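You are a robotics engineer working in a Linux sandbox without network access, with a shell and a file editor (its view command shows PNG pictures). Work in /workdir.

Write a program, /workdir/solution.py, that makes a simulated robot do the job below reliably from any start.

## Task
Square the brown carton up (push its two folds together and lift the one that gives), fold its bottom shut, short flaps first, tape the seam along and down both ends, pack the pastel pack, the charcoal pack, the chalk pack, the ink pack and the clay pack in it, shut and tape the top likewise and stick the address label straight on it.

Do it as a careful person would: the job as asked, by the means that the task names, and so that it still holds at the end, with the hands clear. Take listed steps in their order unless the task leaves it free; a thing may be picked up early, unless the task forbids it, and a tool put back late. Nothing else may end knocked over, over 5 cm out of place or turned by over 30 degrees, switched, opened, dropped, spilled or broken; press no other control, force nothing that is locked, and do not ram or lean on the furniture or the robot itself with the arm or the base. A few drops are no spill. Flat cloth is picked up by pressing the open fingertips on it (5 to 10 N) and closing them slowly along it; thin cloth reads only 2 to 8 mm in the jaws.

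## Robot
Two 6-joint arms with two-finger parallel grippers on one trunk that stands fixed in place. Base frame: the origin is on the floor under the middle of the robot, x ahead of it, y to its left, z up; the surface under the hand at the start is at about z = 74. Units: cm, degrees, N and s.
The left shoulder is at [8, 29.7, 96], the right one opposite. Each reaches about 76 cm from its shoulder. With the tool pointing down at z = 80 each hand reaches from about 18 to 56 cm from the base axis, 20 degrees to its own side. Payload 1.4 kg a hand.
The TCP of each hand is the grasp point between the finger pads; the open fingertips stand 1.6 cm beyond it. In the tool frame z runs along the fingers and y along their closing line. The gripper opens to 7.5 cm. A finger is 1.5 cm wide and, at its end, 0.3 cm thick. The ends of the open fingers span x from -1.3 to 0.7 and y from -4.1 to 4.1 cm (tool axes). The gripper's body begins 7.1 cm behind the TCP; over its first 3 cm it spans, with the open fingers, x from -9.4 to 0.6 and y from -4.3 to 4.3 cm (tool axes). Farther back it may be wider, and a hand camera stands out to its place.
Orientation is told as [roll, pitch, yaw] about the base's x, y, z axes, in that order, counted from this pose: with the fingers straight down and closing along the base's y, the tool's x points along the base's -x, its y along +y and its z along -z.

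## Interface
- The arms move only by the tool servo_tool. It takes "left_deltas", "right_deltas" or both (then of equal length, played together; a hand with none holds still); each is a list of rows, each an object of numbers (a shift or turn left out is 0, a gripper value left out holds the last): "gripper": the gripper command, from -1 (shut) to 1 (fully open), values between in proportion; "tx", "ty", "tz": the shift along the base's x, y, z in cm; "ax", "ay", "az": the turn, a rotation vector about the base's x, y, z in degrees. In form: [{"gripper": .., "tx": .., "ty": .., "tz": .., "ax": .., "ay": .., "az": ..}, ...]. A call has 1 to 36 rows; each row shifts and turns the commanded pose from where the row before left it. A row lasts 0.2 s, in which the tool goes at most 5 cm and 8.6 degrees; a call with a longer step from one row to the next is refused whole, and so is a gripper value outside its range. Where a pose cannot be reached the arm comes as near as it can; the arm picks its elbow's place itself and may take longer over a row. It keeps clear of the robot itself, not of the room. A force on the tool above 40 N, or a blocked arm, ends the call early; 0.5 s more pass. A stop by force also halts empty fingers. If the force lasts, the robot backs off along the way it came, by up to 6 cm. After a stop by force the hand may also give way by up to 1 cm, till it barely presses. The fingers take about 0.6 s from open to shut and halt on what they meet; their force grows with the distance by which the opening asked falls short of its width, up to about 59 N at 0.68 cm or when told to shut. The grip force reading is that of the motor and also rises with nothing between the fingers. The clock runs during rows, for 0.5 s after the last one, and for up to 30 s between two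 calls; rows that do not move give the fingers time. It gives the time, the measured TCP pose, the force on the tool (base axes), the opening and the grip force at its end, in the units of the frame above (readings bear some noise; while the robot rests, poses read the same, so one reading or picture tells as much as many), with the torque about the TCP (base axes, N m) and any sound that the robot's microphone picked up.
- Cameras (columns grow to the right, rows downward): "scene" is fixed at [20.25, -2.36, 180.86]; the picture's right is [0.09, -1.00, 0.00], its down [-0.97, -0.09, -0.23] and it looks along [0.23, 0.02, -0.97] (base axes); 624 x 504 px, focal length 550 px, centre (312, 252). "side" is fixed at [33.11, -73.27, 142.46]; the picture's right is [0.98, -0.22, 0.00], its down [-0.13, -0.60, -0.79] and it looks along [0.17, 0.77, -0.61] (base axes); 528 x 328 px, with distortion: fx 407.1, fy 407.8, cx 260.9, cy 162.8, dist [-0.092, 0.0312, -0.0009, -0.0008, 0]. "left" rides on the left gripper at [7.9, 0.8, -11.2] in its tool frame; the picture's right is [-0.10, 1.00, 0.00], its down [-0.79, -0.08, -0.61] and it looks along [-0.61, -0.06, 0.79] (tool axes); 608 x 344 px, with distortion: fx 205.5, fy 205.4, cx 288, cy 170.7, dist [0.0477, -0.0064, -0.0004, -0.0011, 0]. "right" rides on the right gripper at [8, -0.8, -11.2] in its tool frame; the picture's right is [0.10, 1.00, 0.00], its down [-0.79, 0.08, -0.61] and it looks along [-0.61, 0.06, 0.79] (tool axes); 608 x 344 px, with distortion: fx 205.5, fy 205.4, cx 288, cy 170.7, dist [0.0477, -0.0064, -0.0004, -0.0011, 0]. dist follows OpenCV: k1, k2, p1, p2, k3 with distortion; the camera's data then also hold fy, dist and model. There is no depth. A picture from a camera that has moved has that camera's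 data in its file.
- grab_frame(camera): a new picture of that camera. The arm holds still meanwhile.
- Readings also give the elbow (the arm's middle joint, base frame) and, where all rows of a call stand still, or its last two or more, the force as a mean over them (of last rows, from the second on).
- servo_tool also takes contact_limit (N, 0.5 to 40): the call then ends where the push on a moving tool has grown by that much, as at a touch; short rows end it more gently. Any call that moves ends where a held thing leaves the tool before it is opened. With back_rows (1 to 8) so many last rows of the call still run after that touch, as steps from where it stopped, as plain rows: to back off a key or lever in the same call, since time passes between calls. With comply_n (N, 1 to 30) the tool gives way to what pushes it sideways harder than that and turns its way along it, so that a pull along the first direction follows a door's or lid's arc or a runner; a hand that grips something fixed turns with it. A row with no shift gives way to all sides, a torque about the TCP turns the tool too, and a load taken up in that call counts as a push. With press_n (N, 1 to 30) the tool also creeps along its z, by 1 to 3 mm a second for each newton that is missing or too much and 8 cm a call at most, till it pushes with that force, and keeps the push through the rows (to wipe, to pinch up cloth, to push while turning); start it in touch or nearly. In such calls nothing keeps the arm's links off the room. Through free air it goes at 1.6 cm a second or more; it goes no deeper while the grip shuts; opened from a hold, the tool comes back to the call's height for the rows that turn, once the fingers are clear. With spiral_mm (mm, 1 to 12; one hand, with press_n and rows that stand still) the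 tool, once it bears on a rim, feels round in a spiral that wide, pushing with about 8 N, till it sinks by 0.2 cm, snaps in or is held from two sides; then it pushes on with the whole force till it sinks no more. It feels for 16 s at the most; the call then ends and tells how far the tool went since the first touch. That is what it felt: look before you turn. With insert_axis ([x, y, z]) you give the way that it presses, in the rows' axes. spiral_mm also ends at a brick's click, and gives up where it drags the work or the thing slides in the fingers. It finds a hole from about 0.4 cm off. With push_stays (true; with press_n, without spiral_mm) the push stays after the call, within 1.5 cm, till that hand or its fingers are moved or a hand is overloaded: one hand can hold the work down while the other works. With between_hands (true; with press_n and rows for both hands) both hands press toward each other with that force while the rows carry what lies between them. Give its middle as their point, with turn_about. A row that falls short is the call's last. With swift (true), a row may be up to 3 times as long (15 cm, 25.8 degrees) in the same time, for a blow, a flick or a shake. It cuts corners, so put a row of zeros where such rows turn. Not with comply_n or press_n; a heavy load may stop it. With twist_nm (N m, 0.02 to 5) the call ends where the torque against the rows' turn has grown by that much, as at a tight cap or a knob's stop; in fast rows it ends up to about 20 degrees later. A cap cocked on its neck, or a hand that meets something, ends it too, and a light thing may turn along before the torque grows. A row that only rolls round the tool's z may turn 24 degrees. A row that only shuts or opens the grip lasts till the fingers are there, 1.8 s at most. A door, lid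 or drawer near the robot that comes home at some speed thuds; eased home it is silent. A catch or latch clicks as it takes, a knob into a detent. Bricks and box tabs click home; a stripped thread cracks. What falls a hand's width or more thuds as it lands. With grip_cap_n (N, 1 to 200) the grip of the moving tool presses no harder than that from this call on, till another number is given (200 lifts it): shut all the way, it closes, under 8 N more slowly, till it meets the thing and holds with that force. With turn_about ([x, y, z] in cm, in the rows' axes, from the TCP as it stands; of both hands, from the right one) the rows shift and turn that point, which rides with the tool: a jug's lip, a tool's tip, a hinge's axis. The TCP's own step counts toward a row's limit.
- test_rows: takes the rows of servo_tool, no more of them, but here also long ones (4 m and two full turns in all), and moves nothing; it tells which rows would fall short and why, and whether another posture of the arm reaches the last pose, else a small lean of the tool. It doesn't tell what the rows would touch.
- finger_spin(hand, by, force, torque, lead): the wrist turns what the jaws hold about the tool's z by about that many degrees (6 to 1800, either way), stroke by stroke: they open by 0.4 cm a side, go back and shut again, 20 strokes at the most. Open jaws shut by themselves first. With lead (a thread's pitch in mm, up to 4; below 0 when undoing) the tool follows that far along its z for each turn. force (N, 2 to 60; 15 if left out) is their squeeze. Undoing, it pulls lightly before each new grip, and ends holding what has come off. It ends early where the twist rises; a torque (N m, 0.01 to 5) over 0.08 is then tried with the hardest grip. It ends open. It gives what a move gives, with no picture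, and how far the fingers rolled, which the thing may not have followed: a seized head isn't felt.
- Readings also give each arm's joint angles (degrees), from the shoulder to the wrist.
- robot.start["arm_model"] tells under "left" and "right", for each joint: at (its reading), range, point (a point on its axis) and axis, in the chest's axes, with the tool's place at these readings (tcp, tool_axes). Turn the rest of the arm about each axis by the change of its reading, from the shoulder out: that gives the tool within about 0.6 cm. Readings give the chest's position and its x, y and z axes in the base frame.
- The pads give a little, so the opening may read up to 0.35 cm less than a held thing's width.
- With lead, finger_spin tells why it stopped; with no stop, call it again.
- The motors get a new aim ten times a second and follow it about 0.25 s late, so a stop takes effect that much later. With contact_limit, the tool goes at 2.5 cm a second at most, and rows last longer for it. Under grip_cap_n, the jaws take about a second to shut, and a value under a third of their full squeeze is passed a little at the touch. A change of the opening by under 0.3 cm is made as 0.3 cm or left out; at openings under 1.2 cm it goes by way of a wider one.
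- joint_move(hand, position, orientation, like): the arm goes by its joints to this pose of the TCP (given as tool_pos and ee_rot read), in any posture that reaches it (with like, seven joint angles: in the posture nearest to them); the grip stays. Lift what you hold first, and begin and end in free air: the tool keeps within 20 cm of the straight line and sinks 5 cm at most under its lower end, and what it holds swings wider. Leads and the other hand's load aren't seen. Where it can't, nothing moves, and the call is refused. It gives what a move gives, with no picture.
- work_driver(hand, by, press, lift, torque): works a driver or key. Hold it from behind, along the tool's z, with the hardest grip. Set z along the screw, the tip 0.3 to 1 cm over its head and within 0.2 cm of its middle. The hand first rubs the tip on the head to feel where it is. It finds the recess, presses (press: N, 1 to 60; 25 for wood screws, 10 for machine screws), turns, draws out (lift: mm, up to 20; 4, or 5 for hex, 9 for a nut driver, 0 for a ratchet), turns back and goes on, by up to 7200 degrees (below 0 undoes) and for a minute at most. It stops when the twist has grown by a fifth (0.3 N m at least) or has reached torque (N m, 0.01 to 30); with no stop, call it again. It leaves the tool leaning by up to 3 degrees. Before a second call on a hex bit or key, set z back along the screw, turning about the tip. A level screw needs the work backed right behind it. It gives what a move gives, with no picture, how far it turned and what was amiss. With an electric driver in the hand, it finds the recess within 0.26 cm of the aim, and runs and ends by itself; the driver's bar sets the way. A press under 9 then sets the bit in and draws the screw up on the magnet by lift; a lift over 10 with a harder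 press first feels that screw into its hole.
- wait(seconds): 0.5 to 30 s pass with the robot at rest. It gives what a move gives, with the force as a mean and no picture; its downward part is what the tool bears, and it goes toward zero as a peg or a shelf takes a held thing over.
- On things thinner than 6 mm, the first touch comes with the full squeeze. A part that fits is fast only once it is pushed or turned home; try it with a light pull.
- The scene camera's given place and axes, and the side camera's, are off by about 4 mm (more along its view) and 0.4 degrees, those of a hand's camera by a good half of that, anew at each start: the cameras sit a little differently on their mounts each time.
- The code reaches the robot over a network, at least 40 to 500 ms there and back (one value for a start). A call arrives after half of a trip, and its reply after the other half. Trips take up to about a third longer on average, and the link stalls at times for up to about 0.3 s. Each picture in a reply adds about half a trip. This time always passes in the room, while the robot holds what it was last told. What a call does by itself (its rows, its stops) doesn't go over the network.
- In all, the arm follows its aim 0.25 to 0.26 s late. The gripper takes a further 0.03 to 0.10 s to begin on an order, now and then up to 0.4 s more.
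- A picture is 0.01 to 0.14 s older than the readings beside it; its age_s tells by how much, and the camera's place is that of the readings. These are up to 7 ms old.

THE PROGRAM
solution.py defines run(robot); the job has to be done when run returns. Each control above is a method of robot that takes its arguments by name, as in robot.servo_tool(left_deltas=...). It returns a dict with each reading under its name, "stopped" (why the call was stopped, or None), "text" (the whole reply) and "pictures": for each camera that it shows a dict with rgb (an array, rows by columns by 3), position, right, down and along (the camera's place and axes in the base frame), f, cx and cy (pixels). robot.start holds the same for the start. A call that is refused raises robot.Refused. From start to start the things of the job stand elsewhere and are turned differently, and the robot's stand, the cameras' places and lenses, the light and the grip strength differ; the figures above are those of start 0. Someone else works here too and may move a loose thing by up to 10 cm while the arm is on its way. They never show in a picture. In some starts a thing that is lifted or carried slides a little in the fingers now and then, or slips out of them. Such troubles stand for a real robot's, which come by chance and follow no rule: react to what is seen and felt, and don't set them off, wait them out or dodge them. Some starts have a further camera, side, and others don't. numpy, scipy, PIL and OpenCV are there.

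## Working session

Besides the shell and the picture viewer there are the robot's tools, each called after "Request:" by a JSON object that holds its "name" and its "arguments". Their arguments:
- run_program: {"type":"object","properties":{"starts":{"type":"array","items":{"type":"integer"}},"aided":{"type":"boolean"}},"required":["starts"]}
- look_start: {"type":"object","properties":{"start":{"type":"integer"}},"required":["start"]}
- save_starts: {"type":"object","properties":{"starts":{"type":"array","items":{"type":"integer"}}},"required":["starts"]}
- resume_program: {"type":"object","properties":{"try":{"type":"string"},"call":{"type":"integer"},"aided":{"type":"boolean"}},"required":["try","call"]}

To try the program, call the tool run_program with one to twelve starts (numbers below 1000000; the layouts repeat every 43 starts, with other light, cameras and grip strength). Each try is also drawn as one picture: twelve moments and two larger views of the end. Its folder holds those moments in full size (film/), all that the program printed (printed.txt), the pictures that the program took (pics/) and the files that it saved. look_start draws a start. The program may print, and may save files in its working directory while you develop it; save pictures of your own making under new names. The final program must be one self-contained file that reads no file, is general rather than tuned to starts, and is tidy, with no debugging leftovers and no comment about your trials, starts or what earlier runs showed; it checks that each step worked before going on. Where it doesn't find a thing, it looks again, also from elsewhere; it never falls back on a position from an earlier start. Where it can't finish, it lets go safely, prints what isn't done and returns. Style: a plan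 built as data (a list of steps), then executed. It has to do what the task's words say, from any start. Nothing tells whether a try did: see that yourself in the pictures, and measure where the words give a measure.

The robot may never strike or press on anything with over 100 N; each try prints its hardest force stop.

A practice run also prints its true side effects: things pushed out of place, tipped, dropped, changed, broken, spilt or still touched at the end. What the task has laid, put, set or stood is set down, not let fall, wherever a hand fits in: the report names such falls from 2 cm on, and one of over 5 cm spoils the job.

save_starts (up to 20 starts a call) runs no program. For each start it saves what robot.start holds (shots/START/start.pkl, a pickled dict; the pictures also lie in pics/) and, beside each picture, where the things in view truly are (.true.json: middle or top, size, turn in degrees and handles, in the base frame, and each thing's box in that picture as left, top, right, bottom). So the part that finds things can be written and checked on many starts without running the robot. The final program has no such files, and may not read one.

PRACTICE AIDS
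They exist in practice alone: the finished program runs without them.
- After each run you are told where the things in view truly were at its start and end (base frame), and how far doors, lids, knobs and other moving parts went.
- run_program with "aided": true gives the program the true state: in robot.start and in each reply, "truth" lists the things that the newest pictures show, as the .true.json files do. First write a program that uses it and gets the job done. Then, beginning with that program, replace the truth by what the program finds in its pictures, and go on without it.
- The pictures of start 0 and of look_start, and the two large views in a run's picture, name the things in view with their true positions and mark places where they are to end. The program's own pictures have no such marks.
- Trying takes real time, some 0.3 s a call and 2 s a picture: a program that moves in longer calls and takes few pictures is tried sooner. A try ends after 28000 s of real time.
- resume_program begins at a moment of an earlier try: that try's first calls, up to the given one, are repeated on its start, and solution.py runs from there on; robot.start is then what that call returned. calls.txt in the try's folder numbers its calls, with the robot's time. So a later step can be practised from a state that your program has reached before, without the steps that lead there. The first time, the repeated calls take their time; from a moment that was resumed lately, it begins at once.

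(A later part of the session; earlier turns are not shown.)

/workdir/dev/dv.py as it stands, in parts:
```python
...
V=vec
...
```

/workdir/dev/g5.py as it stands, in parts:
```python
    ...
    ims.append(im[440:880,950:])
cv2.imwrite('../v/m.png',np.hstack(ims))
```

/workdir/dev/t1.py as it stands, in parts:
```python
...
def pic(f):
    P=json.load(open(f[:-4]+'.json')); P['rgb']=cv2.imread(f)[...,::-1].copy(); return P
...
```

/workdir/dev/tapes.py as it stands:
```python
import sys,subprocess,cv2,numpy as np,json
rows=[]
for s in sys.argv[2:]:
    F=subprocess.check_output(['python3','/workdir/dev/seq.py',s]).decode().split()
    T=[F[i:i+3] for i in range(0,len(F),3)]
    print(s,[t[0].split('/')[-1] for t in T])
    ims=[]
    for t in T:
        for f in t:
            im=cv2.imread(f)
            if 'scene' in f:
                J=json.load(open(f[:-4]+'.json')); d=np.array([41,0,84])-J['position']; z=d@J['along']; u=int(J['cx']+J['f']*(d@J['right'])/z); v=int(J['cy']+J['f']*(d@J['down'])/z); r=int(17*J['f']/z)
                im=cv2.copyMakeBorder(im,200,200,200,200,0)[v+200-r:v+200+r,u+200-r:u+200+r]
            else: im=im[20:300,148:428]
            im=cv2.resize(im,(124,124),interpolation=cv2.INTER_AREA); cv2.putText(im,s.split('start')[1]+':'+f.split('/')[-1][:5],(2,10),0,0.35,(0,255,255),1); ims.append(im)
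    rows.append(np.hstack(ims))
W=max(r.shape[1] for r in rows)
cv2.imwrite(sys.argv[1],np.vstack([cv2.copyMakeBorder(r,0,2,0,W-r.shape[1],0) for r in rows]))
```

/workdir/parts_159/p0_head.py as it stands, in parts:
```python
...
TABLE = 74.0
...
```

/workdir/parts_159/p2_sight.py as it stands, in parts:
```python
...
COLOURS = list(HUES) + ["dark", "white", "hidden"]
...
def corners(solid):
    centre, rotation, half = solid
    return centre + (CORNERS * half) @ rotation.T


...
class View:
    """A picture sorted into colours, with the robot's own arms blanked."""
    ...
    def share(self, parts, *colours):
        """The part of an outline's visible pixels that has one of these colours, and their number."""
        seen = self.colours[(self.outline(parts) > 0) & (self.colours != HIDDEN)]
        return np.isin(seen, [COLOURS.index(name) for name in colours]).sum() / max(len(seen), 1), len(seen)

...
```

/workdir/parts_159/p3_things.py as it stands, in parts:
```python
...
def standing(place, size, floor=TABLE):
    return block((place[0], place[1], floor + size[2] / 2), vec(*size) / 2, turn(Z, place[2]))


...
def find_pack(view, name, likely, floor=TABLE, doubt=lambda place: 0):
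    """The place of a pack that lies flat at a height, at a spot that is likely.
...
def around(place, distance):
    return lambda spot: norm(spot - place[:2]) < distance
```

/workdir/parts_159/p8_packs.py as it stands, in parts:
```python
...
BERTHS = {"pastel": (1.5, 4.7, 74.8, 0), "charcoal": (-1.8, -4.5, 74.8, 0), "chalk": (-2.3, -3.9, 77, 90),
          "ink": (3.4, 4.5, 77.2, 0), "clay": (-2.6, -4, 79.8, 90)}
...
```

```bash
cd /workdir; cat parts/p8_packs.py; grep -n -i "left the tool" runs/159_start155/calls.txt | cut -c1-200; head -5 runs/159_start155/calls.txt; ls runs/159_start155/pics/*.png | xargs -n1 basename | tr '\n' ' '
```

```text
# ---------------------------------------------------------------- the packs

PAD, HOVER = vec(-0.3, 0, 0.9), 1.2
# Two stacks in the middle, clear of the short flaps' swing: how far across a pack goes in and ends, the height of what
# is beneath it, and its turn. It goes a little farther than there is room, so that the light carton's wall comes to lie against the hand.
BERTHS = {"pastel": (1.5, 4.7, 74.8, 0), "charcoal": (-1.8, -4.5, 74.8, 0), "chalk": (-2.3, -3.9, 77, 90),
          "ink": (3.4, 4.5, 77.2, 0), "clay": (-2.6, -4, 79.8, 90)}
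SWING_ROOM = {"ink": 1, "clay": 1.5}  # how far off the middle the upper packs may lie


def pack_pose(top, yaw, pitch=0, roll=0):
    return placing(PAD, top - Z, turn(Z, yaw) @ turn(X, roll) @ turn(Y, -pitch) @ DOWN)


def pack_opening(name):
    return min(PACKS[name][1][1] + 2.6, OPEN)


def grasp_pose(name, place, grasp):
    """The pose that takes a pack; a grasp is (yaw from the pack's, pitch, roll)."""
    return pack_pose(at_height(place, TABLE + PACKS[name][1][2]), place[2] + grasp[0], *grasp[1:])


def grasp_room(job, name, place, grasp):
    """How much more room a grasp leaves the left arm than it needs."""
    poses, width = [backed(grasp_pose(name, place, grasp), by) for by in (0, 5)], pack_opening(name)
    joints, gap = job.room("left", poses, width, (name, "table"))
    centres, radii = arm_balls("left", inverse("left", *stacked(poses))[0], hand_balls(width))
    beside = min((block_distance(job.solids[tall], centres) - radii).min() for tall in ("carton", "board"))
    body = body_gap("left", told("left", *stacked(poses), job.errors["left"]), hand_balls(width)).min()
    return min(joints / 4 - 1, gap - 0.4, beside - 2.3, body - 2.3)


def pack_grasp(job, name, place):
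    """The most upright grasp with which the left hand can take a pack, if there is one. After a failure it asks for more room."""
    grasps = [(flip, pitch, roll) for pitch in (0, 5, -5, 10, -10, 15, -15) for roll in (0, 5, -5, 10, -10) for flip in (0, 180)]
    grasps.sort(key=lambda grasp: abs(grasp[1]) + 2 * abs(grasp[2]))
    return next((grasp for grasp in grasps if grasp_room(job, name, place, grasp) > 0.3 * job.failures), None)


def lane(job, name, way):
    """Points that cover what a pack sweeps on a way."""
    return np.vstack([footprint(job.places[name] + share * way, PACKS[name][1]) for share in np.linspace(0.2, 1, 7)])


def drag_ways(job, name, near, avoid):
    """Shifts that bring a pack clear of the work place and of circles to avoid, and near if need be; the best first."""
    place, ways, circles = job.places[name], [], np.array([(*job.work, 16), *avoid])
    for x in np.arange(job.front + 7, 70, 2):
        for y in range(12, 44, 2):
            way, reach = vec(x - place[0], y - place[1], 0), norm(vec(x, y) - arm_base("left")[:2])
            end = footprint(place + way, PACKS[name][1])
            if 24 < reach < (51 if near else 64) and norm(way) > 2 and (norm(end[:, None, :2] - circles[:, :2]) > circles[:, 2]).all():
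                on_way, at_end = job.gap(lane(job, name, way), name), job.gap(end, name)
                if at_end > 0.5:
                    ways.append((norm(way) + 0.7 * max(0, reach - 47) + 8 * max(0, 3 - at_end) + 12 * max(0, 1 - on_way), *way))
    return [vec(*way[1:]) for way in sorted(ways)[:80]]


def plan_drag(job, name, near, avoid):
    """The pose with the shut fingertips on a pack's top, and the way to draw it, if there is one.

    Best are steep fingers, which do not slide, on the rear of the top, where they do not tip it.
    """
    place, size = job.places[name], PACKS[name][1]
    outward, ways = heading(at_height(place, 0) - arm_base("left")), drag_ways(job, name, near, avoid)
    for leans, rear, gap in (((10, 20, 30, 39), 1, 1.5), ((30, 36, 41, 0, -15), 0.4, 1),
                             ((20, 30, 36, 41, 0, -15), 0, 0.3), ((60, 66), 1, 0.3)):
        rotations = np.array([leaning(outward + aside, lean, roll)
                              for lean in leans for aside in (0, 25, -25, 60) for roll in (0, 60, -60, 105, -105)])
        for way in ways:
            rim = ((size[:2] / 2 - 0.9) / (abs(unit(way) @ turn(Z, place[2])[:, :2]) + 1e-6)).min()
            heel = at_height(place, TABLE + size[2]) - rear * rim * unit(way)
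            points = heel + np.array([2.5 * Z, *np.linspace(0 * Z, way, 6)])[:, None] - rotations @ TIP
            q, margins = inverse("left", points, np.broadcast_to(rotations, (*points.shape, 3)))
            ignore = (name, "table", *PACKS) if gap < 1 else (name, "table")
            free = (margins.min(0) > 1.5) & (job.clearance("left", q, 0, ignore, other=False).min(0) > gap)
            if free.any() and (not near or pack_grasp(job, name, place + way)):
                return placing(TIP, heel, rotations[free.argmax()]), way
    return None, None


def drag(job, name, near=False, avoid=(), first=True):
    """Draws a pack out of the way, or near; or else the pack that hinders this. Tells whether the hand could get at one."""
    place, (start, way) = job.places[name], plan_drag(job, name, near, avoid)
    swept, room = (lane(job, name, 0 * Z), 5) if start is None else (lane(job, name, way), 0)
    others = PACKS.keys() & job.solids.keys() - {name}
    gap, nearest = min([(block_distance(job.solids[each], swept).min(), each) for each in others], default=(9, None))
    if first and gap < room and drag(job, nearest, avoid=[*avoid, *[(x, y, room + 2.5) for x, y, _ in swept]], first=False):
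        return True
    if start is None:
        return False
    job.travel("left", shifted(start, 2.5 * Z), width=0, hold=1)
    if job.seek_near(name) > 1.5:
        return True
    start = shifted(start, (job.places[name] - place) * (1, 1, 0))
    job.line("left", shifted(job.aim["left"], start[0] + 1.5 * Z - job.pose("left")[0]), speed=1, hold=1)
    job.settle("left", start[0] + 1.5 * Z, 0.25, 1)
    lag = (job.aim["left"][0] - job.pose("left")[0]) * (1, 1, 0)
    job.line("left", shifted(start, lag), pushing("left", shifted(start, lag), TIP, -5 * Z), speed=0.6, hold=1)
    dbg(job, "drag", name, place, way, np.degrees(np.arccos(-start[1][2, 2])), turn_between(DOWN, start[1]))
    level = job.spot("left", TIP)[2]
    for share in np.linspace(0, 1, int(norm(way) / 4) + 2)[1:]:
        job.line("left", pushing("left", shifted(start, share * way), TIP, 2.5 * unit(way) - 5 * Z), speed=1.2)
        if abs(job.spot("left", TIP)[2] - level) > 0.8:
            break
    job.line("left", job.pose("left"), shifted(job.pose("left"), 4 * Z), speed=1.5, hold=1)
    dbg(job, "dragged", name, job.spot("left", TIP), "slide")
    job.note(name, place + way)
    job.seek_near(name)
    return True


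def clear_work_place(job):
    """Draws aside the packs that lie where the carton is to stand, or behind that."""
    for name in PACKS:
        for tried in range(4):
            if job.places[name][1] < job.work[1] + 9.5 or norm(footprint(job.places[name], PACKS[name][1])[:, :2] - job.work).min() < 12.5:
                drag(job, name, first=tried < 2)


def clear_left_fold(job):
    """Draws aside the packs that would keep the left hand from its fold."""
    place = choose_flat_place(job)
    for name in PACKS:
        if fold_room(job, place)[0] > fold_room(job, place, name)[0] + 1.5:
            drag(job, name, avoid=[(*on(place, (22, 0, 0))[:2], 7)], first=False)


def reach_for(job, name):
    """Brings the open left hand over a pack, drawing that near first if need be. Tells the pose that takes it."""
    for tried in range(9):
        known = job.places[name]
        grasp = pack_grasp(job, name, known)
        if grasp is not None:
            job.travel("left", backed(grasp_pose(name, known, grasp), 4.5), width=pack_opening(name), hold=2)
            moved, place = job.seek_near(name), job.places[name]
            if moved < 1.5 and abs(place[2] - known[2]) < 15 and grasp_room(job, name, place, grasp) > -0.5:
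                dbg(job, "grasp", grasp)
                return grasp_pose(name, place, grasp)
        elif not drag(job, name, near=True, first=tried < 3):
            break
    raise Failed(f"the {name} pack cannot be reached")


def seize(job, name):
    """Takes a pack from the table. Tells how far its middle lies from the pads, along it."""
    size, pose = PACKS[name][1], reach_for(job, name)
    over = backed(pose, 2.8)
    job.line("left", shifted(over, job.aim["left"][0] - job.pose("left")[0]), speed=1.5, hold=1)
    job.settle("left", over[0], 0.2)
    job.shift("left", pose[0] - over[0], speed=0.6, hold=1)
    job.settle("left", pose[0], 0.35, 1)
    job.grip("left", 0, grip_cap_n=12)
    if abs(job.width("left") - size[1]) > 0.5:
        raise Failed(f"the fingers missed the {name} pack")
    place = find_pack(job.view("left"), name, around(job.places[name], 8))
    point, rotation = job.pose("left")
    offset = 0 if place is None else (at_height(place, point[2]) - point - rotation @ PAD) @ unit(rotation[:, 0] * (1, 1, 0))
    dbg(job, "seized", name, job.width("left"), offset, "pack")
    job.forget(name)
    job.hold("left", name, np.array([(x * size[0], 0, size[2] / 2, 2.8) for x in (-0.25, 0.25)]))
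    job.pack_taken_at = pose
    job.line("left", backed(job.aim["left"], 5), speed=2)
    return np.clip(offset, -1, 1)


def put_pack_back(job):
    name, pose = job.held["left"], job.pack_taken_at
    job.travel("left", backed(pose, 6), hold=1)
    job.line("left", backed(pose, 2), backed(pose, -0.1), speed=0.7, hold=1)
    job.grip("left", pack_opening(name))
    job.hold("left", None)
    job.note(name, job.places[name])
    job.line("left", backed(pose, 6))


def reachable(pose):
    """The pose, tipped away from the left shoulder as far as the arm needs to reach it."""
    axis = np.cross(pose[0] - arm_base("left"), Z)
    tipped = [placing(PAD, pose[0] + pose[1] @ PAD, turn(axis, angle) @ pose[1]) for angle in range(0, 40, 2)]
    return next((option for option in tipped if margin("left", option) > 3), tipped[-1])


def berth_pose(job, name, s, b, z):
    """The pose that holds a pack's top so far along and across the carton, at a height; the hand leans away from the wall."""
    place, (_, aside, _, twist) = job.places["carton"], BERTHS[name]
    top = on(place, (s, -b - job.off_across, z))
    return reachable(pack_pose(top, place[2] + twist - 180, 0, 0 if twist else 10 * np.sign(aside)))


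def sight_carton(job, name):
    """Learns how far across from its known place the left hand's camera, between the long flaps, sees the carton."""
    place, size, (point, rotation), view = job.places["carton"], PACKS[name][1], job.pose("left"), job.view("left")
    view.blank(block(point + rotation[:, 2] * size[2] / 2, size / 2 + 0.4, rotation))
    seen = find_brown(view, lambda values: carton_shape(values, UPRIGHT, job.flaps), place, 0.3)
    dbg(job, "carton from the hand", None if seen is None else (at_height(seen - place, 0) @ np.array(axes(place)).T, seen[2:] - place[2:]))
    if seen is not None and abs(seen[2] - place[2]) < 10:
        job.off_across = np.clip(at_height(seen - place, 0) @ axes(place)[1], -2.5, 2.5)


def lower_pack(job, name, way, leeway):
    """Lowers a pack through points (along, across, height), and lets go of it if it gets down to within the leeway.

    A hand that is held up, as on a flap's edge, goes back: pressed on, it could come off with a blow.
    """
    start, *way = [berth_pose(job, name, *point) for point in way]
    job.line("left", shifted(start, 2 * Z), start, speed=2, hold=1)
    job.settle("left", start[0], 0.3, 1)
    lag = (job.aim["left"][0] - job.pose("left")[0]) * (1, 1, 0)
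    dbg(job, "entry", name, lag, "pack")
    for leg in (way[:-1], way[-1:]):
        job.line("left", *[shifted(pose, lag) for pose in leg], speed=1.2, spin=5, hold=1)
        above = job.pose("left")[0][2] - leg[-1][0][2]
        dbg(job, "lowered", name, job.pose("left")[0] - leg[-1][0], job.force("left"), "pack")
        if above > 2.3:
            job.line("left", *way[-2::-1], start, shifted(start, 2 * Z), speed=2)
            return
    job.settle("left", way[-1][0] + max(0, above - 1.4) * Z, 0.3, 1)
    job.shift("left", -1.5 * Z, speed=0.7, hold=1)
    dbg(job, "stowed", name, job.pose("left")[0][2] - way[-1][0][2] + HOVER, job.force("left"), "pack")
    if job.pose("left")[0][2] < way[-1][0][2] - HOVER + leeway:
        job.grip("left", PACKS[name][1][1] + 0.9)
        job.hold("left", None)
    out = backed((job.pose("left")[0], way[-1][1]), 3.2)
    job.line("left", out, *[pose for pose in way[-3::-1] if pose[0][2] > out[0][2]], start, shifted(start, 2 * Z), speed=2)


def stow(job, name, offset):
    """Puts the pack in the hand into the carton, the hand's body before its camera. Where it is held up, it tries a little to the side."""
    size, (entry, aside, floor, twist) = PACKS[name][1], BERTHS[name]
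    low, s = floor + size[2] + HOVER, np.clip(-0.05 - offset, -1.1, 0.7)
    if twist:
        way = np.array([(0, entry + offset / 2, 86.5), (0, aside, 85.2), (0, aside, max(83, low)), (0, aside, low)])
    else:
        way = np.array([(1.5, entry, 86.5), (1.5, entry, 84.2), (-0.8, entry, 83.6), (s, aside, max(82, low)), (s, aside, low)])
    over = partial(berth_pose, job, name, *way[0, :2])
    for _ in range(3):
        job.travel("left", over(94.5 + size[2]), hold=2)
        if not job.moved("carton"):
            break
    if not twist:
        sight_carton(job, name)
    job.line("left", over(94.5 + size[2]), over(91), speed=2)
    for nudge, leeway in zip((0, 1.2, 2, 2.6) if twist else (0, 0.9, -0.9, 1.8), (1.7, 1.4, 1.2, 1.2)):
        if job.held["left"]:
            lower_pack(job, name, way + nudge * np.sign(aside) * Y, leeway)
    job.line("left", over(97), speed=2)
    if job.held["left"]:
        raise Failed("the hand did not get down into the carton")


def inside(job, name):
    """Whether a pack is seen in the carton: by the scene camera, or else by its colour from above. Shaded card can pass for orange."""
    carton, view, colour = job.find("carton"), job.view(), PACKS[name][0]
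    place = find_pack(view, name, around(carton, 11), BERTHS[name][2])
    dbg(job, "berth", name, None if place is None else (at_height(place, 0) - at_height(carton, 0)) @ np.array(axes(carton)).T, "pack")
    if colour == "orange" and job.seek(view, name):
        return False
    if place is not None:
        return True
    job.travel("left", berth_pose(job, "pastel", 0, 1.5, 98), hold=2)
    share, count = job.view("left").share([corners(standing(carton, (20, 13, 6), TABLE + 1))], colour)
    dbg(job, "from above", share * count)
    job.travel("left", ASIDE)
    return share * count > 450


def pack(job, name):
    if name not in job.solids and inside(job, name):
        return
    steer(job, 90, 2.2)
    job.find(name)
    stow(job, name, seize(job, name))
    job.travel("left", ASIDE)
    if not inside(job, name) and job.seek(job.view(), name):
        raise Failed(f"the {name} pack is not in the carton")


def clear_swing(job, end):
    """Draws the upper pack that is most in a short flap's way from that end of the carton, with shut fingertips on its top."""
    def lies(name):
        place = find_pack(view, name, around(carton, 11), BERTHS[name][2])
        return vec(end, 0.8 * BERTHS[name][1]) if place is None else np.array(axes(carton)) @ at_height(place - carton[:3], 0)

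    def on_top(by, up=0):
        return berth_pose(job, name, min(s + 0.8 * end, 1.2) - by * end, np.clip(b + 0.4, -3.4, 4.5), BERTHS[name][2] + size[2] + 1.7 + up)

    job.park(*SIDE)
    carton, view = job.find("carton"), job.view()
    name = max(SWING_ROOM, key=lambda each: end * lies(each)[0] - SWING_ROOM[each])
    (s, b), size, inward = lies(name), PACKS[name][1], -end * axes(carton)[0]
    dbg(job, "in the swing", name, s, b, "pack")
    job.travel("left", on_top(0, 14), width=0, hold=1)
    job.line("left", on_top(0, 2), speed=2, hold=1)
    job.settle("left", on_top(0, 2)[0], 0.3, 1)
    job.line("left", on_top(0), pushing("left", on_top(0), TIP, -6 * Z), speed=0.6, hold=1)
    start, way, lead = job.spot("left", TIP), np.clip(end * s + 0.2, 1, 2.5), 0
    dbg(job, "pressed", name, job.pose("left")[0] - on_top(0)[0], "pack")
    for _ in range(3):
        if (missing := way - (job.spot("left", TIP) - start) @ inward) > 0.25:
            lead += 0.8 * missing
            job.line("left", pushing("left", on_top(lead), TIP, 2 * inward - 6 * Z), speed=0.6, hold=1)
            dbg(job, "drawn", name, job.spot("left", TIP) - start, "pack")
    job.line("left", job.pose("left"), shifted(job.pose("left"), 2.5 * Z), on_top(way, 14), speed=2)
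    dbg(job, "cleared", name, way, "pack")
1 2.8 s servo_tool
2 5.6 s servo_tool
3 5.7 s grab_frame
4 20.0 s servo_tool
5 20.1 s grab_frame
000_left.png 000_right.png 000_scene.png 000_side.png 004_scene.png 007_left.png 009_left.png 012_left.png 014_left.png 017_left.png 019_left.png 022_left.png 024_left.png 027_scene.png 029_right.png 032_right.png 034_right.png 037_right.png 039_right.png 042_right.png 044_right.png 047_right.png 049_scene.png 052_left.png 065_left.png 066_scene.png 068_right.png 084_scene.png 088_scene.png 096_scene.png 097_scene.png 100_scene.png 115_scene.png 143_scene.png 145_scene.png 153_scene.png 154_scene.png 156_scene.png 202_scene.png 205_scene.png 211_scene.png 213_scene.png 215_scene.png 232_scene.png 234_scene.png 253_scene.png 254_scene.png 256_right.png 264_scene.png 266_scene.png 275_scene.png 276_scene.png 278_scene.png 279_scene.png 293_scene.png 300_scene.png 302_scene.png 304_scene.png 334_scene.png 337_scene.png 343_scene.png 345_scene.png 348_scene.png 354_scene.png 356_scene.png 358_left.png 360_right.png 361_scene.png 362_scene.png 365_scene.png 377_scene.png 379_left.png 381_right.png 389_scene.png 392_scene.png 398_scene.png 400_scene.png 402_scene.png 405_scene.png 417_scene.png 419_left.png 421_right.png 422_scene.png 423_scene.png 425_left.png 431_left.png 434_scene.png 435_left.png 447_scene.png 448_scene.png 449_scene.png 450_scene.png 452_left.png 457_left.png 460_scene.png 461_left.png 473_scene.png 474_scene.png 475_scene.png 476_scene.png 478_left.png 485_left.png 488_scene.png 500_scene.png 501_scene.png 502_scene.png 503_scene.png 505_left.png 515_left.png 517_left.png 524_left.png 527_scene.png 528_left.png 540_scene.png 541_scene.png 542_scene.png 543_scene.png 545_left.png 552_left.png 562_scene.png 563_scene.png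 565_left.png 567_scene.png 569_scene.png 609_scene.png 612_scene.png 618_scene.png 620_scene.png 623_scene.png 629_scene.png 631_scene.png 633_scene.png 635_scene.png 652_scene.png 654_scene.png 672_scene.png 673_scene.png 675_right.png 683_scene.png 685_scene.png 695_scene.png 696_scene.png 698_scene.png 699_scene.png 713_scene.png 720_scene.png 722_scene.png 724_scene.png 752_scene.png 755_scene.png 761_scene.png 763_scene.png 766_scene.png 772_scene.png 774_scene.png 776_left.png 778_right.png 779_scene.png 780_scene.png 781_scene.png 783_scene.png 791_scene.png 793_scene.png 798_scene.png 808_scene.png 809_scene.png 843_scene.png 844_scene.png 845_scene.png 847_right.png 861_scene.png 
```

View /workdir/runs/159_start155/film.png

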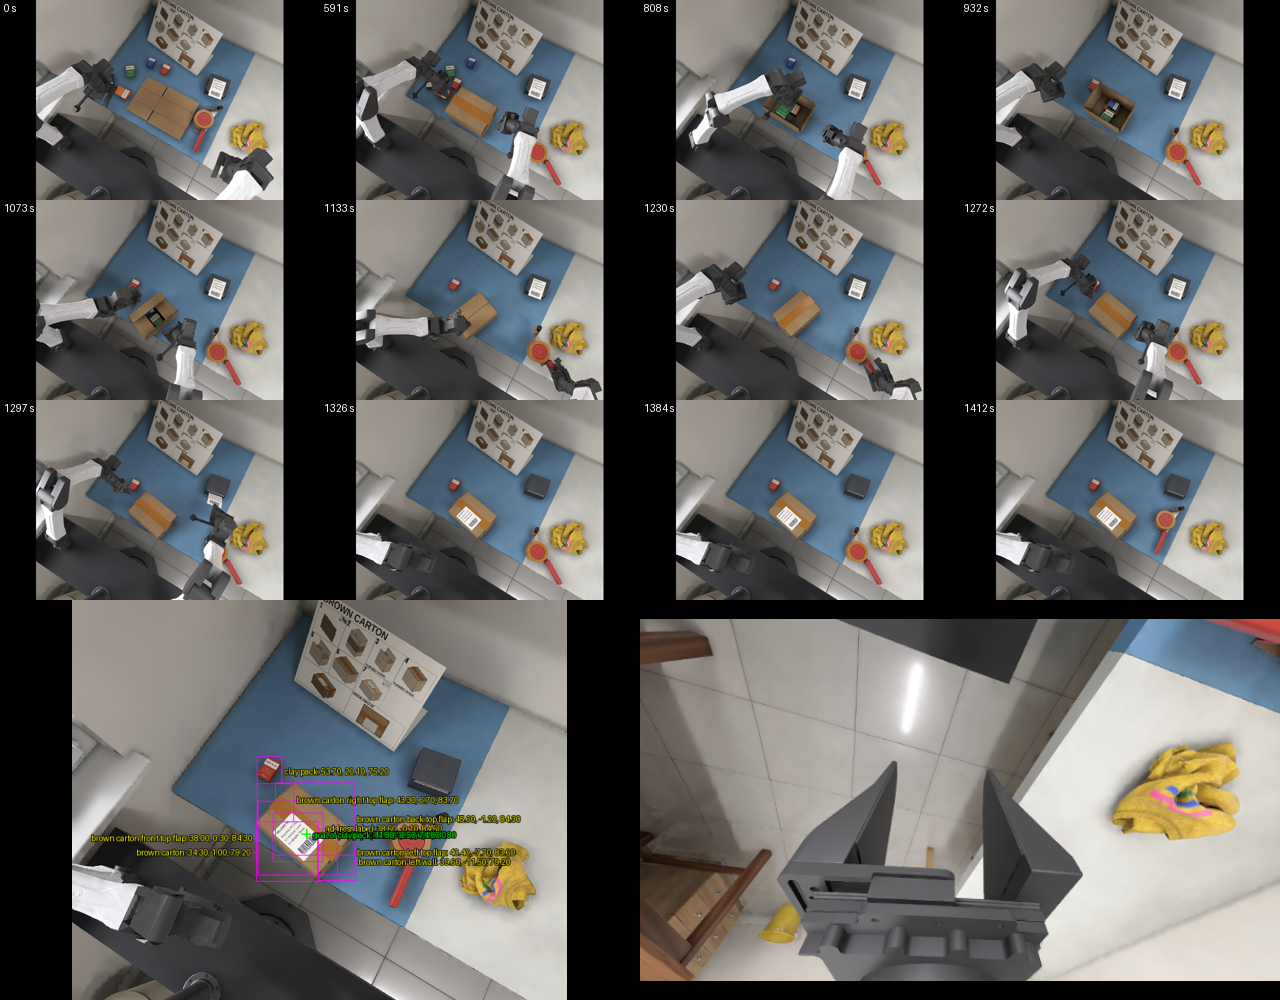

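```bash
cd /workdir/dev; export OMP_NUM_THREADS=1; cat > in1.py <<'E'
from dv import *
from t1 import pic
D='/workdir/runs/159_start155/pics/'
c=V(41,0,90,90)
for f in('562_scene','563_scene','567_scene','569_scene'):
    v=View(pic(D+f+'.png')); print(f,'in',find_pack(v,'clay',around(c,11),BERTHS['clay'][2]),'out',find_pack(v,'clay',around(V(53,20,0),11)))
v=View(pic(D+'565_left.png')); s,n=v.share([corners(standing(c,(20,13,6),TABLE+1))],'red'); print(s*n,n)
im=v.rgb[:,:,::-1].copy(); m=im.copy(); m[v.colours==COLOURS.index('red')]=(255,0,255)
sc=cv2.imread(D+'563_scene.png')[100:444,150:450]
cv2.imwrite('../v/m.png',np.hstack([im,m,sc]))
E
python3 in1.py; sed -n 1,60p ../parts/p4_job.py; grep -n "def find_pack" -A28 ../parts/p3_things.py; sed -n 100,215p ../parts/p9_plan.py; grep -n "def colour_map" -A28 ../parts/p2_sight.py
```

```text
562_scene in None out [53.65 20.63 -6.71]
563_scene in None out [53.71 20.52 -6.  ]
567_scene in None out [53.68 20.6  -2.65]
569_scene in None out None
340.0 16832


# ---------------------------------------------------------------- looking round

TIP = vec(0, 0, 1.6)
PARKED = {"left": (vec(11, 11, 99), turn(Z, -80) @ DOWN), "right": (vec(11, -47, 99), turn(Z, -80) @ DOWN)}
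ASIDE = (vec(30, 28, 97), turn(Z, -40) @ DOWN)
# Joint angles, the same for both arms: high ones to search from, and unlike ones that show how far the joints are off.
LOOKOUTS = np.array([(0, 0, 82, 86, 90, 0), (25, 12, 72, 84, 90, -5), (15, -18, 100, 84, 90, 35)])
POSTURES = np.array([(-7, 41, 75, 75, 38, 0), (8, 17, 103, 34, 62, 67), (43, 24, 84, 55, 72, 89), (55, 25, 92, 68, 117, 41),
                     (20, 7, 117, 46, 91, 37), (34, -4, 134, 25, 113, -20), (29, 12, 112, 65, 95, -75), (21, 31, 77, 61, 91, -35)])
LASTING_ERRORS, PASSING_ERRORS = vec(1.5, 1.5, 1.5, 4, 2.5, 3, 2, 1.2, 0.8), vec(0.25, 0.25, 0.25, 0.6, 0.6, 0.5, 0.1, 0.1, 0.1)


def leaning(towards, lean, roll=0):
    """Tool axes with the fingers leant from straight down towards a heading; unrolled, the camera is underneath."""
    return turn(Z, towards) @ turn(Y, -lean) @ DOWN @ turn(Z, roll)


def margin(hand, *poses):
    return inverse(hand, *stacked(poses))[1].min()


def footprint(place, size, z=TABLE + 1):
    """Points that cover a thing's outline at a height."""
    return on(place, [(x * size[0], y * size[1], 0) for x in np.linspace(-0.5, 0.5, 5) for y in (-0.5, 0, 0.5)], z)


class Job(Rig):
    """The robot with what it knows of the things."""

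    def __init__(self, robot):
        super().__init__(robot)
        self.front, self.work, self.pack_taken_at, self.loosened, self.places = None, None, None, False, {}
        self.crease, self.flaps, self.anchors, self.grasp, self.skew = BOTTOM_UP, dict.fromkeys(FLAPS, 0), set(), None, 0
        self.failures, self.off_across, self.lost, self.facing = 0, 0, set(), "up"
        self.solids["wall"] = block((50, 47, 110), (90, 5, 60))
        self.solids["things"] = block((60, 0, TABLE), (45, 70, 8))

    def picture(self, camera):
        return self.call("grab_frame", camera=camera)["pictures"][camera]

    def view(self, camera="scene"):
        picture = self.picture(camera)
        return View(picture, self, compose(self.pose(camera), undo(self.read_pose(camera))) if camera in SIDE else UNMOVED)

    def views(self, name):
        """Looks at a thing: first as the arms are, then with them out of the way, then from elsewhere."""
        yield self.view()
        self.park(*[hand for hand in SIDE if not self.held[hand]])
        yield self.view()
        if "side" in self.robot.start["pictures"]:
            yield self.view("side")
        hand = "right" if name in ("gun", "label") else "left"
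        for q in LOOKOUTS:
            if not self.held[hand] and self.clearance(hand, q) > 2:
                self.travel(hand, forward(hand, q)[:2], hold=2)
                yield self.view(hand)

    def park(self, *hands):
160:def find_pack(view, name, likely, floor=TABLE, doubt=lambda place: 0):
161-    """The place of a pack that lies flat at a height, at a spot that is likely.
162-
163-    It is known by its white band; one that has rolled over, only if its colour is a rare one.
164-    """
165-    colour, size = PACKS[name]
166-
167-    def shape(place, grown=0):
168-        return [corners(standing(place, size + (grown, grown, 0), floor))]
169-
170-    def band(place):
171-        return [on(place, size * [(x, y, 1) for x in (0.14, 0.42) for y in (-0.46, 0.46)], floor)]
172-
173-    body = view.weights(-1, **{"grey": 0.3, "white": 0.3, "brown": -0.7, colour: 1})
174-    layers = [(shape, 1.3 * body), (lambda place: shape(place, 1.6), -0.3 * body), (band, view.weights(white=0.7, **{colour: -0.7}))]
175-    best, best_mark, palettes = None, 0.55, [(colour,)] + [(colour, "grey"), (colour, "grey", "white")] * (colour == "dark")
176-    spots = [spot for palette in palettes for spot in list(filter(likely, view.spots(floor + size[2], 4, *palette)))[:8]]
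177-    for x, y in [spot for i, spot in enumerate(spots) if all(norm(spot - earlier) > 2 for earlier in spots[:i])]:
178-        starts = [(x + d * cos(yaw), y + d * sin(yaw), yaw) for yaw in range(0, 360, 20) for d in (0, 1.5, 3)]
179-        place = view.fit(layers, starts, (1, 1, 8))
180-        (own, count), (wide, wide_count) = (view.share(shape(place, grown), colour, "white", "grey") for grown in (0, 2.4))
181-        spill = (wide * wide_count - own * count) / max(wide_count - count, 1)
182-        coloured, banded = view.share(shape(place), colour)[0], view.share(band(place), "white", "grey")[0]
183-        mark = min(own, 3 * coloured, max(0.2 + banded, 0 if colour in ("dark", "orange") else coloured - 0.25),
184-                   1.3 * count / max(view.outline(shape(place)).sum(), 1)) - 0.6 * max(spill - 0.25, 0) - doubt(place)
185-        if mark > best_mark and all(likely(on(place, size * (0.5, 0.33, 0) * way)[:2]) for way in (X, -X, Y, -Y)):
186-            best, best_mark = place, mark
187-    return best
188-


def press_label(job):
    """Presses the label down all over, from its pinned end on, and looks whether it lies straight."""
    place = find_laid_label(job)
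    job.travel("left", over_label(place, 2.5, 4), width=0, hold=1)
    for s, b in ((2.2, 0), (0, 0), (-2.2, 0), (-4.5, 0), (-4.5, 2.4), (0, 2.4), (4.5, 2.4), (4.5, -2.4), (0, -2.4), (-4.5, -2.4)):
        dab(job, place, s, b)
        job.line("left", over_label(place, s, 1.8, b))
    job.shift("left", 6 * Z)
    if abs(find_laid_label(job)[2] - job.places["carton"][2]) > 8:
        raise Failed("the label is askew")


# ---------------------------------------------------------------- the plan

PLAN = [
    ("look round", survey),
    *[(f"learn where the {hand} hand is", calibrate, hand) for hand in SIDE],
    ("clear the work place", clear_work_place),
    ("lay the gun ready", turn_gun),
    ("make room at the carton's left fold", clear_left_fold),
    ("square the carton up", square),
    ("stand it bottom up", stand_up),
    *[(f"fold the bottom's {name} short flap", fold_short, name) for name in ("right", "left")],
    *[(f"fold the bottom's {name} long flap", fold_long, name) for name in ("far", "near")],
    ("tape the bottom", tape),
    ("lay the gun down", rest_gun),
    ("check the bottom's tape", check_tape, 90),
    ("turn it over", turn_over),
    *[(f"pack the {name} pack", pack, name) for name in PACKS],
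    *[(f"fold the top's {name} short flap", fold_short, name) for name in ("right", "left")],
    *[(f"fold the top's {name} long flap", fold_long, name) for name in ("far", "near")],
    ("tape the top", tape),
    ("lay the gun down again", rest_gun),
    ("check the top's tape", check_tape, LABEL_YAW),
    ("take the label", take_label),
    ("lay the label on", lay_label),
    ("press the label down", press_label),
    ("put the gun back", return_gun),
]


def withdraw(job, hand):
    """Draws a hand back along its fingers, and lifts it till it is clear of the carton."""
    lifts = [shifted(backed(job.aim[hand], 4), up * Z) for up in (5, 9, 13, 17)]
    centres, radii = arm_balls(hand, inverse(hand, *stacked(lifts))[0], np.vstack([hand_balls(job.width(hand)), job.load[hand]]))
    clear = (block_distance(job.solids.get("carton", job.solids["table"]), centres) - radii).min(-1) > 1
    job.line(hand, backed(job.aim[hand], 3), *lifts[:1 + np.r_[clear, True].argmax()], speed=2, may_stop=True)


def let_go(job):
    """Eases every push, puts down what the hands carry, and draws them back."""
    job.follow({hand: [job.pose(hand)] for hand in SIDE}, speed=1.5, may_stop=True)
    job.anchors.clear()
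    job.adrift.update(SIDE)
    for hand in SIDE:
        if job.width(hand) < 1 and job.held[hand] != "label":
            job.hold(hand, None)
        if job.width(hand) > 0.1 and not job.held[hand]:
            job.grip(hand, min(job.width(hand) + 2, OPEN))
        if norm(job.aim[hand][0] - PARKED[hand][0]) > 3:
            withdraw(job, hand)
    if job.held["right"] == "gun":
        put_gun(job, choose_lay_place(job))
    if job.held["left"]:
        put_pack_back(job)
    job.park(*SIDE)


def attempt(job, words, step, *arguments):
    """Runs a step. Where it goes wrong, it tells the trouble."""
    try:
        step(job, *arguments)
    except Exception as trouble:
        dbg(job, "trouble")
        print(f"Could not {words}: {trouble}")
        return trouble
    return None


def execute(job, number=0):
    """Goes through the plan, with six tries for each step. Tells what is not done."""
    tries, undone = [0] * len(PLAN), []
    while number < len(PLAN):
        dbg(job, "step", number)
        job.failures = min(tries[number], 3)
        trouble = attempt(job, *PLAN[number])
        if trouble is None:
            dbg(job, "done", number)
            number += 1
            continue
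        for _ in range(2):
            if attempt(job, "let go", let_go) is None:
                break
        tries[number] += 1
        if tries[number] < 6:
            number -= getattr(trouble, "back", 0)
        else:
            last = number + 1 if PLAN[number][1] in (check_tape, return_gun) else len(PLAN) - ("gun home" in job.places)
            undone += [words for words, *_ in PLAN[number:last]]
            number = last
    return undone


def run(robot):
    undone = execute(Job(robot))
    print("Not done: " + "; ".join(undone) if undone else "The carton is packed, taped and labelled.")
21:def colour_map(rgb):
22-    """For each pixel, its place in COLOURS."""
23-    log = np.log(cv2.GaussianBlur(rgb.astype(np.float32), (0, 0), 0.6) + 4)
24-    tone = np.stack([log[..., 0] - log[..., 1], log[..., 2] - log[..., 1], log.mean(-1)], -1)
25-    mat = (norm(tone[..., :2] - MAT_TONE[:2]) < 0.2) & (tone[..., 2] > 3.8)
26-    tone -= np.median(tone[mat], 0) if mat.sum() > 3000 else MAT_TONE
27-    colours = np.argmin([np.min([np.hypot(tone[..., 0] - a, tone[..., 1] - b) for a, b in hues], 0) for hues in HUES.values()], 0)
28-    mat = (norm(tone[..., :2]) < 0.1).astype(np.float32)
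29-    light = tone[..., 2] - cv2.blur(mat * tone[..., 2], (51, 51)) / (cv2.blur(mat, (51, 51)) + 0.02)
30-    grey = colours == COLOURS.index("grey")
31-    colours[grey & (light < -0.3)] = COLOURS.index("dark")
32-    colours[grey & (light > 0.3)] = COLOURS.index("white")
33-    return colours.astype(np.uint8)
34-
35-
36-def colour_weights(other, **weights):
37-    return np.array([weights.get(name, 0 if name == "hidden" else other) for name in COLOURS], np.float32)
38-
39-
40-def corners(solid):
41-    centre, rotation, half = solid
42-    return centre + (CORNERS * half) @ rotation.T
43-
44-
45-def hand_parts(pose, width):
46-    """The fingers and the gripper's body as convex sets of points."""
47-    finger = np.array([(x, y, z) for z, wide, thick in ((1.8, 1.2, 0.5), (-4.5, 7, 2.4), (-7.1, 9, 2.4))
48-                       for x in (0.9, -wide) for y in (width / 2 - 0.15, width / 2 + thick)])
49-    body = corners(block((-4.4, 0, -8.6), (5.2, 5.5, 1.7)))
```

View /workdir/v/m.png

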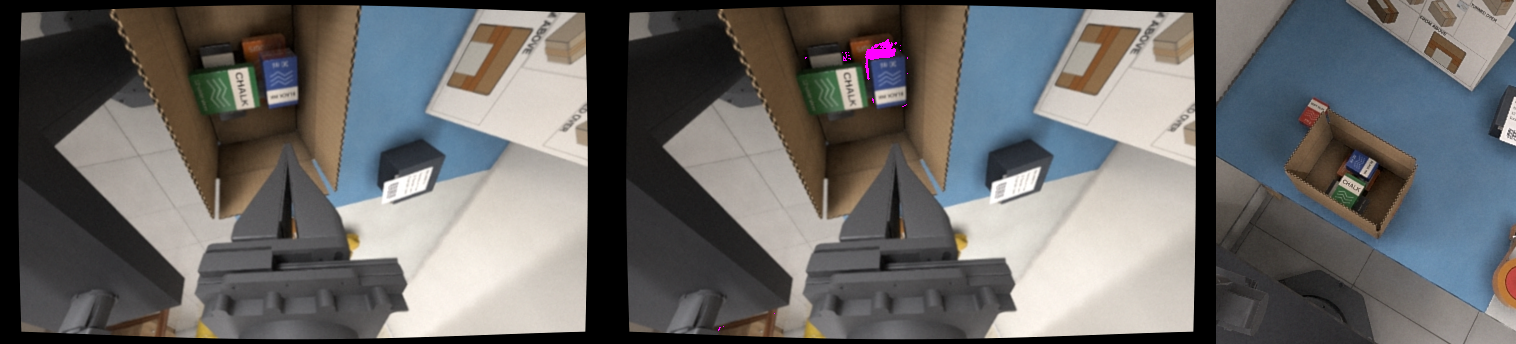

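```bash
cd /workdir; sed -n 70,135p parts/p4_job.py; grep -B1 -h "from above" runs/1[2-5]*/log.txt | cut -c1-110 | grep -v '^--' | paste - - | awk '{print $4,$5,$NF}' | sort | tr '\n' ';'; python3 dev/tapes.py v/m.png 159_start{150,151,152,153,154,155}; python3 dev/tapes.py v/m2.png 159_start{156,157,158,159,160,161}
```

```text
    def gap(self, points, *ignore):
        return min(block_distance(solid, points).min() for name, solid in self.solids.items() if not name.startswith(("table", *ignore)))

    def note(self, name, place):
        """Keeps a thing's place, and its bulk as something to keep clear of."""
        self.places[name] = place
        self.lost.discard(name)
        if name in PACKS:
            self.solids[name] = standing(place, PACKS[name][1])
        elif name == "flat":
            self.solids["carton"] = standing(place, (37.5, 25, 1.2))
        elif name == "tube":
            self.solids["carton"] = standing(place, (23.5, 25, 15.8))
        elif name == "carton":
            height = self.crease + LID - TABLE + max(FLAP * cos(min(self.flaps.values())), 1.2)
            self.solids["carton"] = standing(place, (22.8, 15.8, height))
        elif name == "label":
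            self.solids["feeder"] = standing((*on(place, (2.6, 0, 0))[:2], place[2]), (12, 12, LABEL_Z - TABLE))
        elif name == "gun":
            bulk = {"handle": block(X, (7, 1.2, 1.6)), "nose": block((21, -2, 0), (3.75, 2.75, 2.9)),
                    "plate": block((11, 1, -2.75), (5.5, 2.8, 0.2)),
                    **{f"roll {yaw}": block(ROLL, (4.9, 2.8, 2.7), turn(Z, yaw)) for yaw in (0, 60, 120)}}
            self.solids.update({f"gun {part}": (*compose(gun_pose(place), solid), solid[2]) for part, solid in bulk.items()})

    def forget(self, name):
        self.solids = {key: solid for key, solid in self.solids.items() if not key.startswith(name)}

    def on_table(self, name, spot):
        """Whether a pack may lie at a spot. The gap between the table and the wall can pass for a dark one."""
        slack = {"wall": 1 if PACKS[name][0] == "dark" else 3.5, "board": 1, "carton": 1}
        return self.front < spot[0] < self.front + 55 and -25 < spot[1] < 55 and all(
            block_distance(self.solids[key], at_height(spot, TABLE + 2)) > -slack[key] for key in slack.keys() & self.solids.keys())

    def doubt(self, name, place):
        """The robot's own parts can pass for the dark pack, so that has to be seen more clearly where it is not expected."""
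        expected = name in self.places and around(self.places[name], 13)(place[:2])
        return 0 if expected or PACKS[name][0] != "dark" else max(0.18 - 0.09 * self.failures, 0)

    def seek(self, view, name):
        """Looks for a thing in one picture, and notes it. Tells whether it was seen."""
        if name in PACKS:
            view.blank(*[(centre, rotation, half + 0.8) for key, (centre, rotation, half) in self.solids.items()
                         if key.startswith(("feeder", "gun"))])
            place = find_pack(view, name, partial(self.on_table, name), TABLE, partial(self.doubt, name))
        elif name == "tube":
            place = find_tube(view, self.places[name])
        elif name == "carton":
            view.blank(*[block(self.spot("right", ball[:3]), [ball[3] + 0.5] * 3) for ball in self.load["right"]])
            place = find_brown(view, lambda values: carton_shape(values, self.crease, self.flaps), self.places[name])
        elif name == "label":
            place = find_label(view, least=0.88 - 0.15 * self.failures)
        elif name == "gun" and (name in self.lost or len(self.places.get(name, ())) > 3):
            place = find_fallen_gun(view)
        else:
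            place = {"flat": find_flat, "gun": find_gun}[name](view, self.places.get(name))
        dbg(self, "seek", name, place)
        if place is not None:
            self.note(name, place)
        return place is not None

    def find(self, name):
        if not any(self.seek(view, name) for view in self.views(name)):
            self.lost.add(name)
            raise Failed(f"the {name} is nowhere to be seen")
        return self.places[name]

chalk None 2319.0;charcoal None 1283.0;charcoal None 1303.0;charcoal None 1436.0;charcoal None 1624.0;charcoal None 1710.0;charcoal None 1752.0;clay None 117.0;clay None 1725.0;clay None 1788.0;clay None 2135.0;ink None 623.0;pastel None 3367.0;pastel None 5826.0;159_start150 ['344_left.png', '365_left.png', '736_left.png']
159_start151 ['346_left.png', '367_left.png', '753_left.png', '892_left.png']
159_start152 ['340_left.png', '361_left.png', '734_left.png']
159_start153 ['338_left.png', '359_left.png', '735_left.png']
159_start154 ['353_left.png', '374_left.png', '755_left.png']
159_start155 ['358_left.png', '379_left.png', '419_left.png', '776_left.png']
159_start156 ['361_left.png', '382_left.png', '735_left.png']
159_start157 ['350_left.png', '371_left.png', '752_left.png']
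159_start158 ['343_left.png', '364_left.png', '706_left.png']
159_start159 ['388_left.png', '409_left.png', '811_left.png']
159_start160 ['338_left.png', '359_left.png', '749_left.png']
159_start161 ['347_left.png', '368_left.png', '735_left.png']
```

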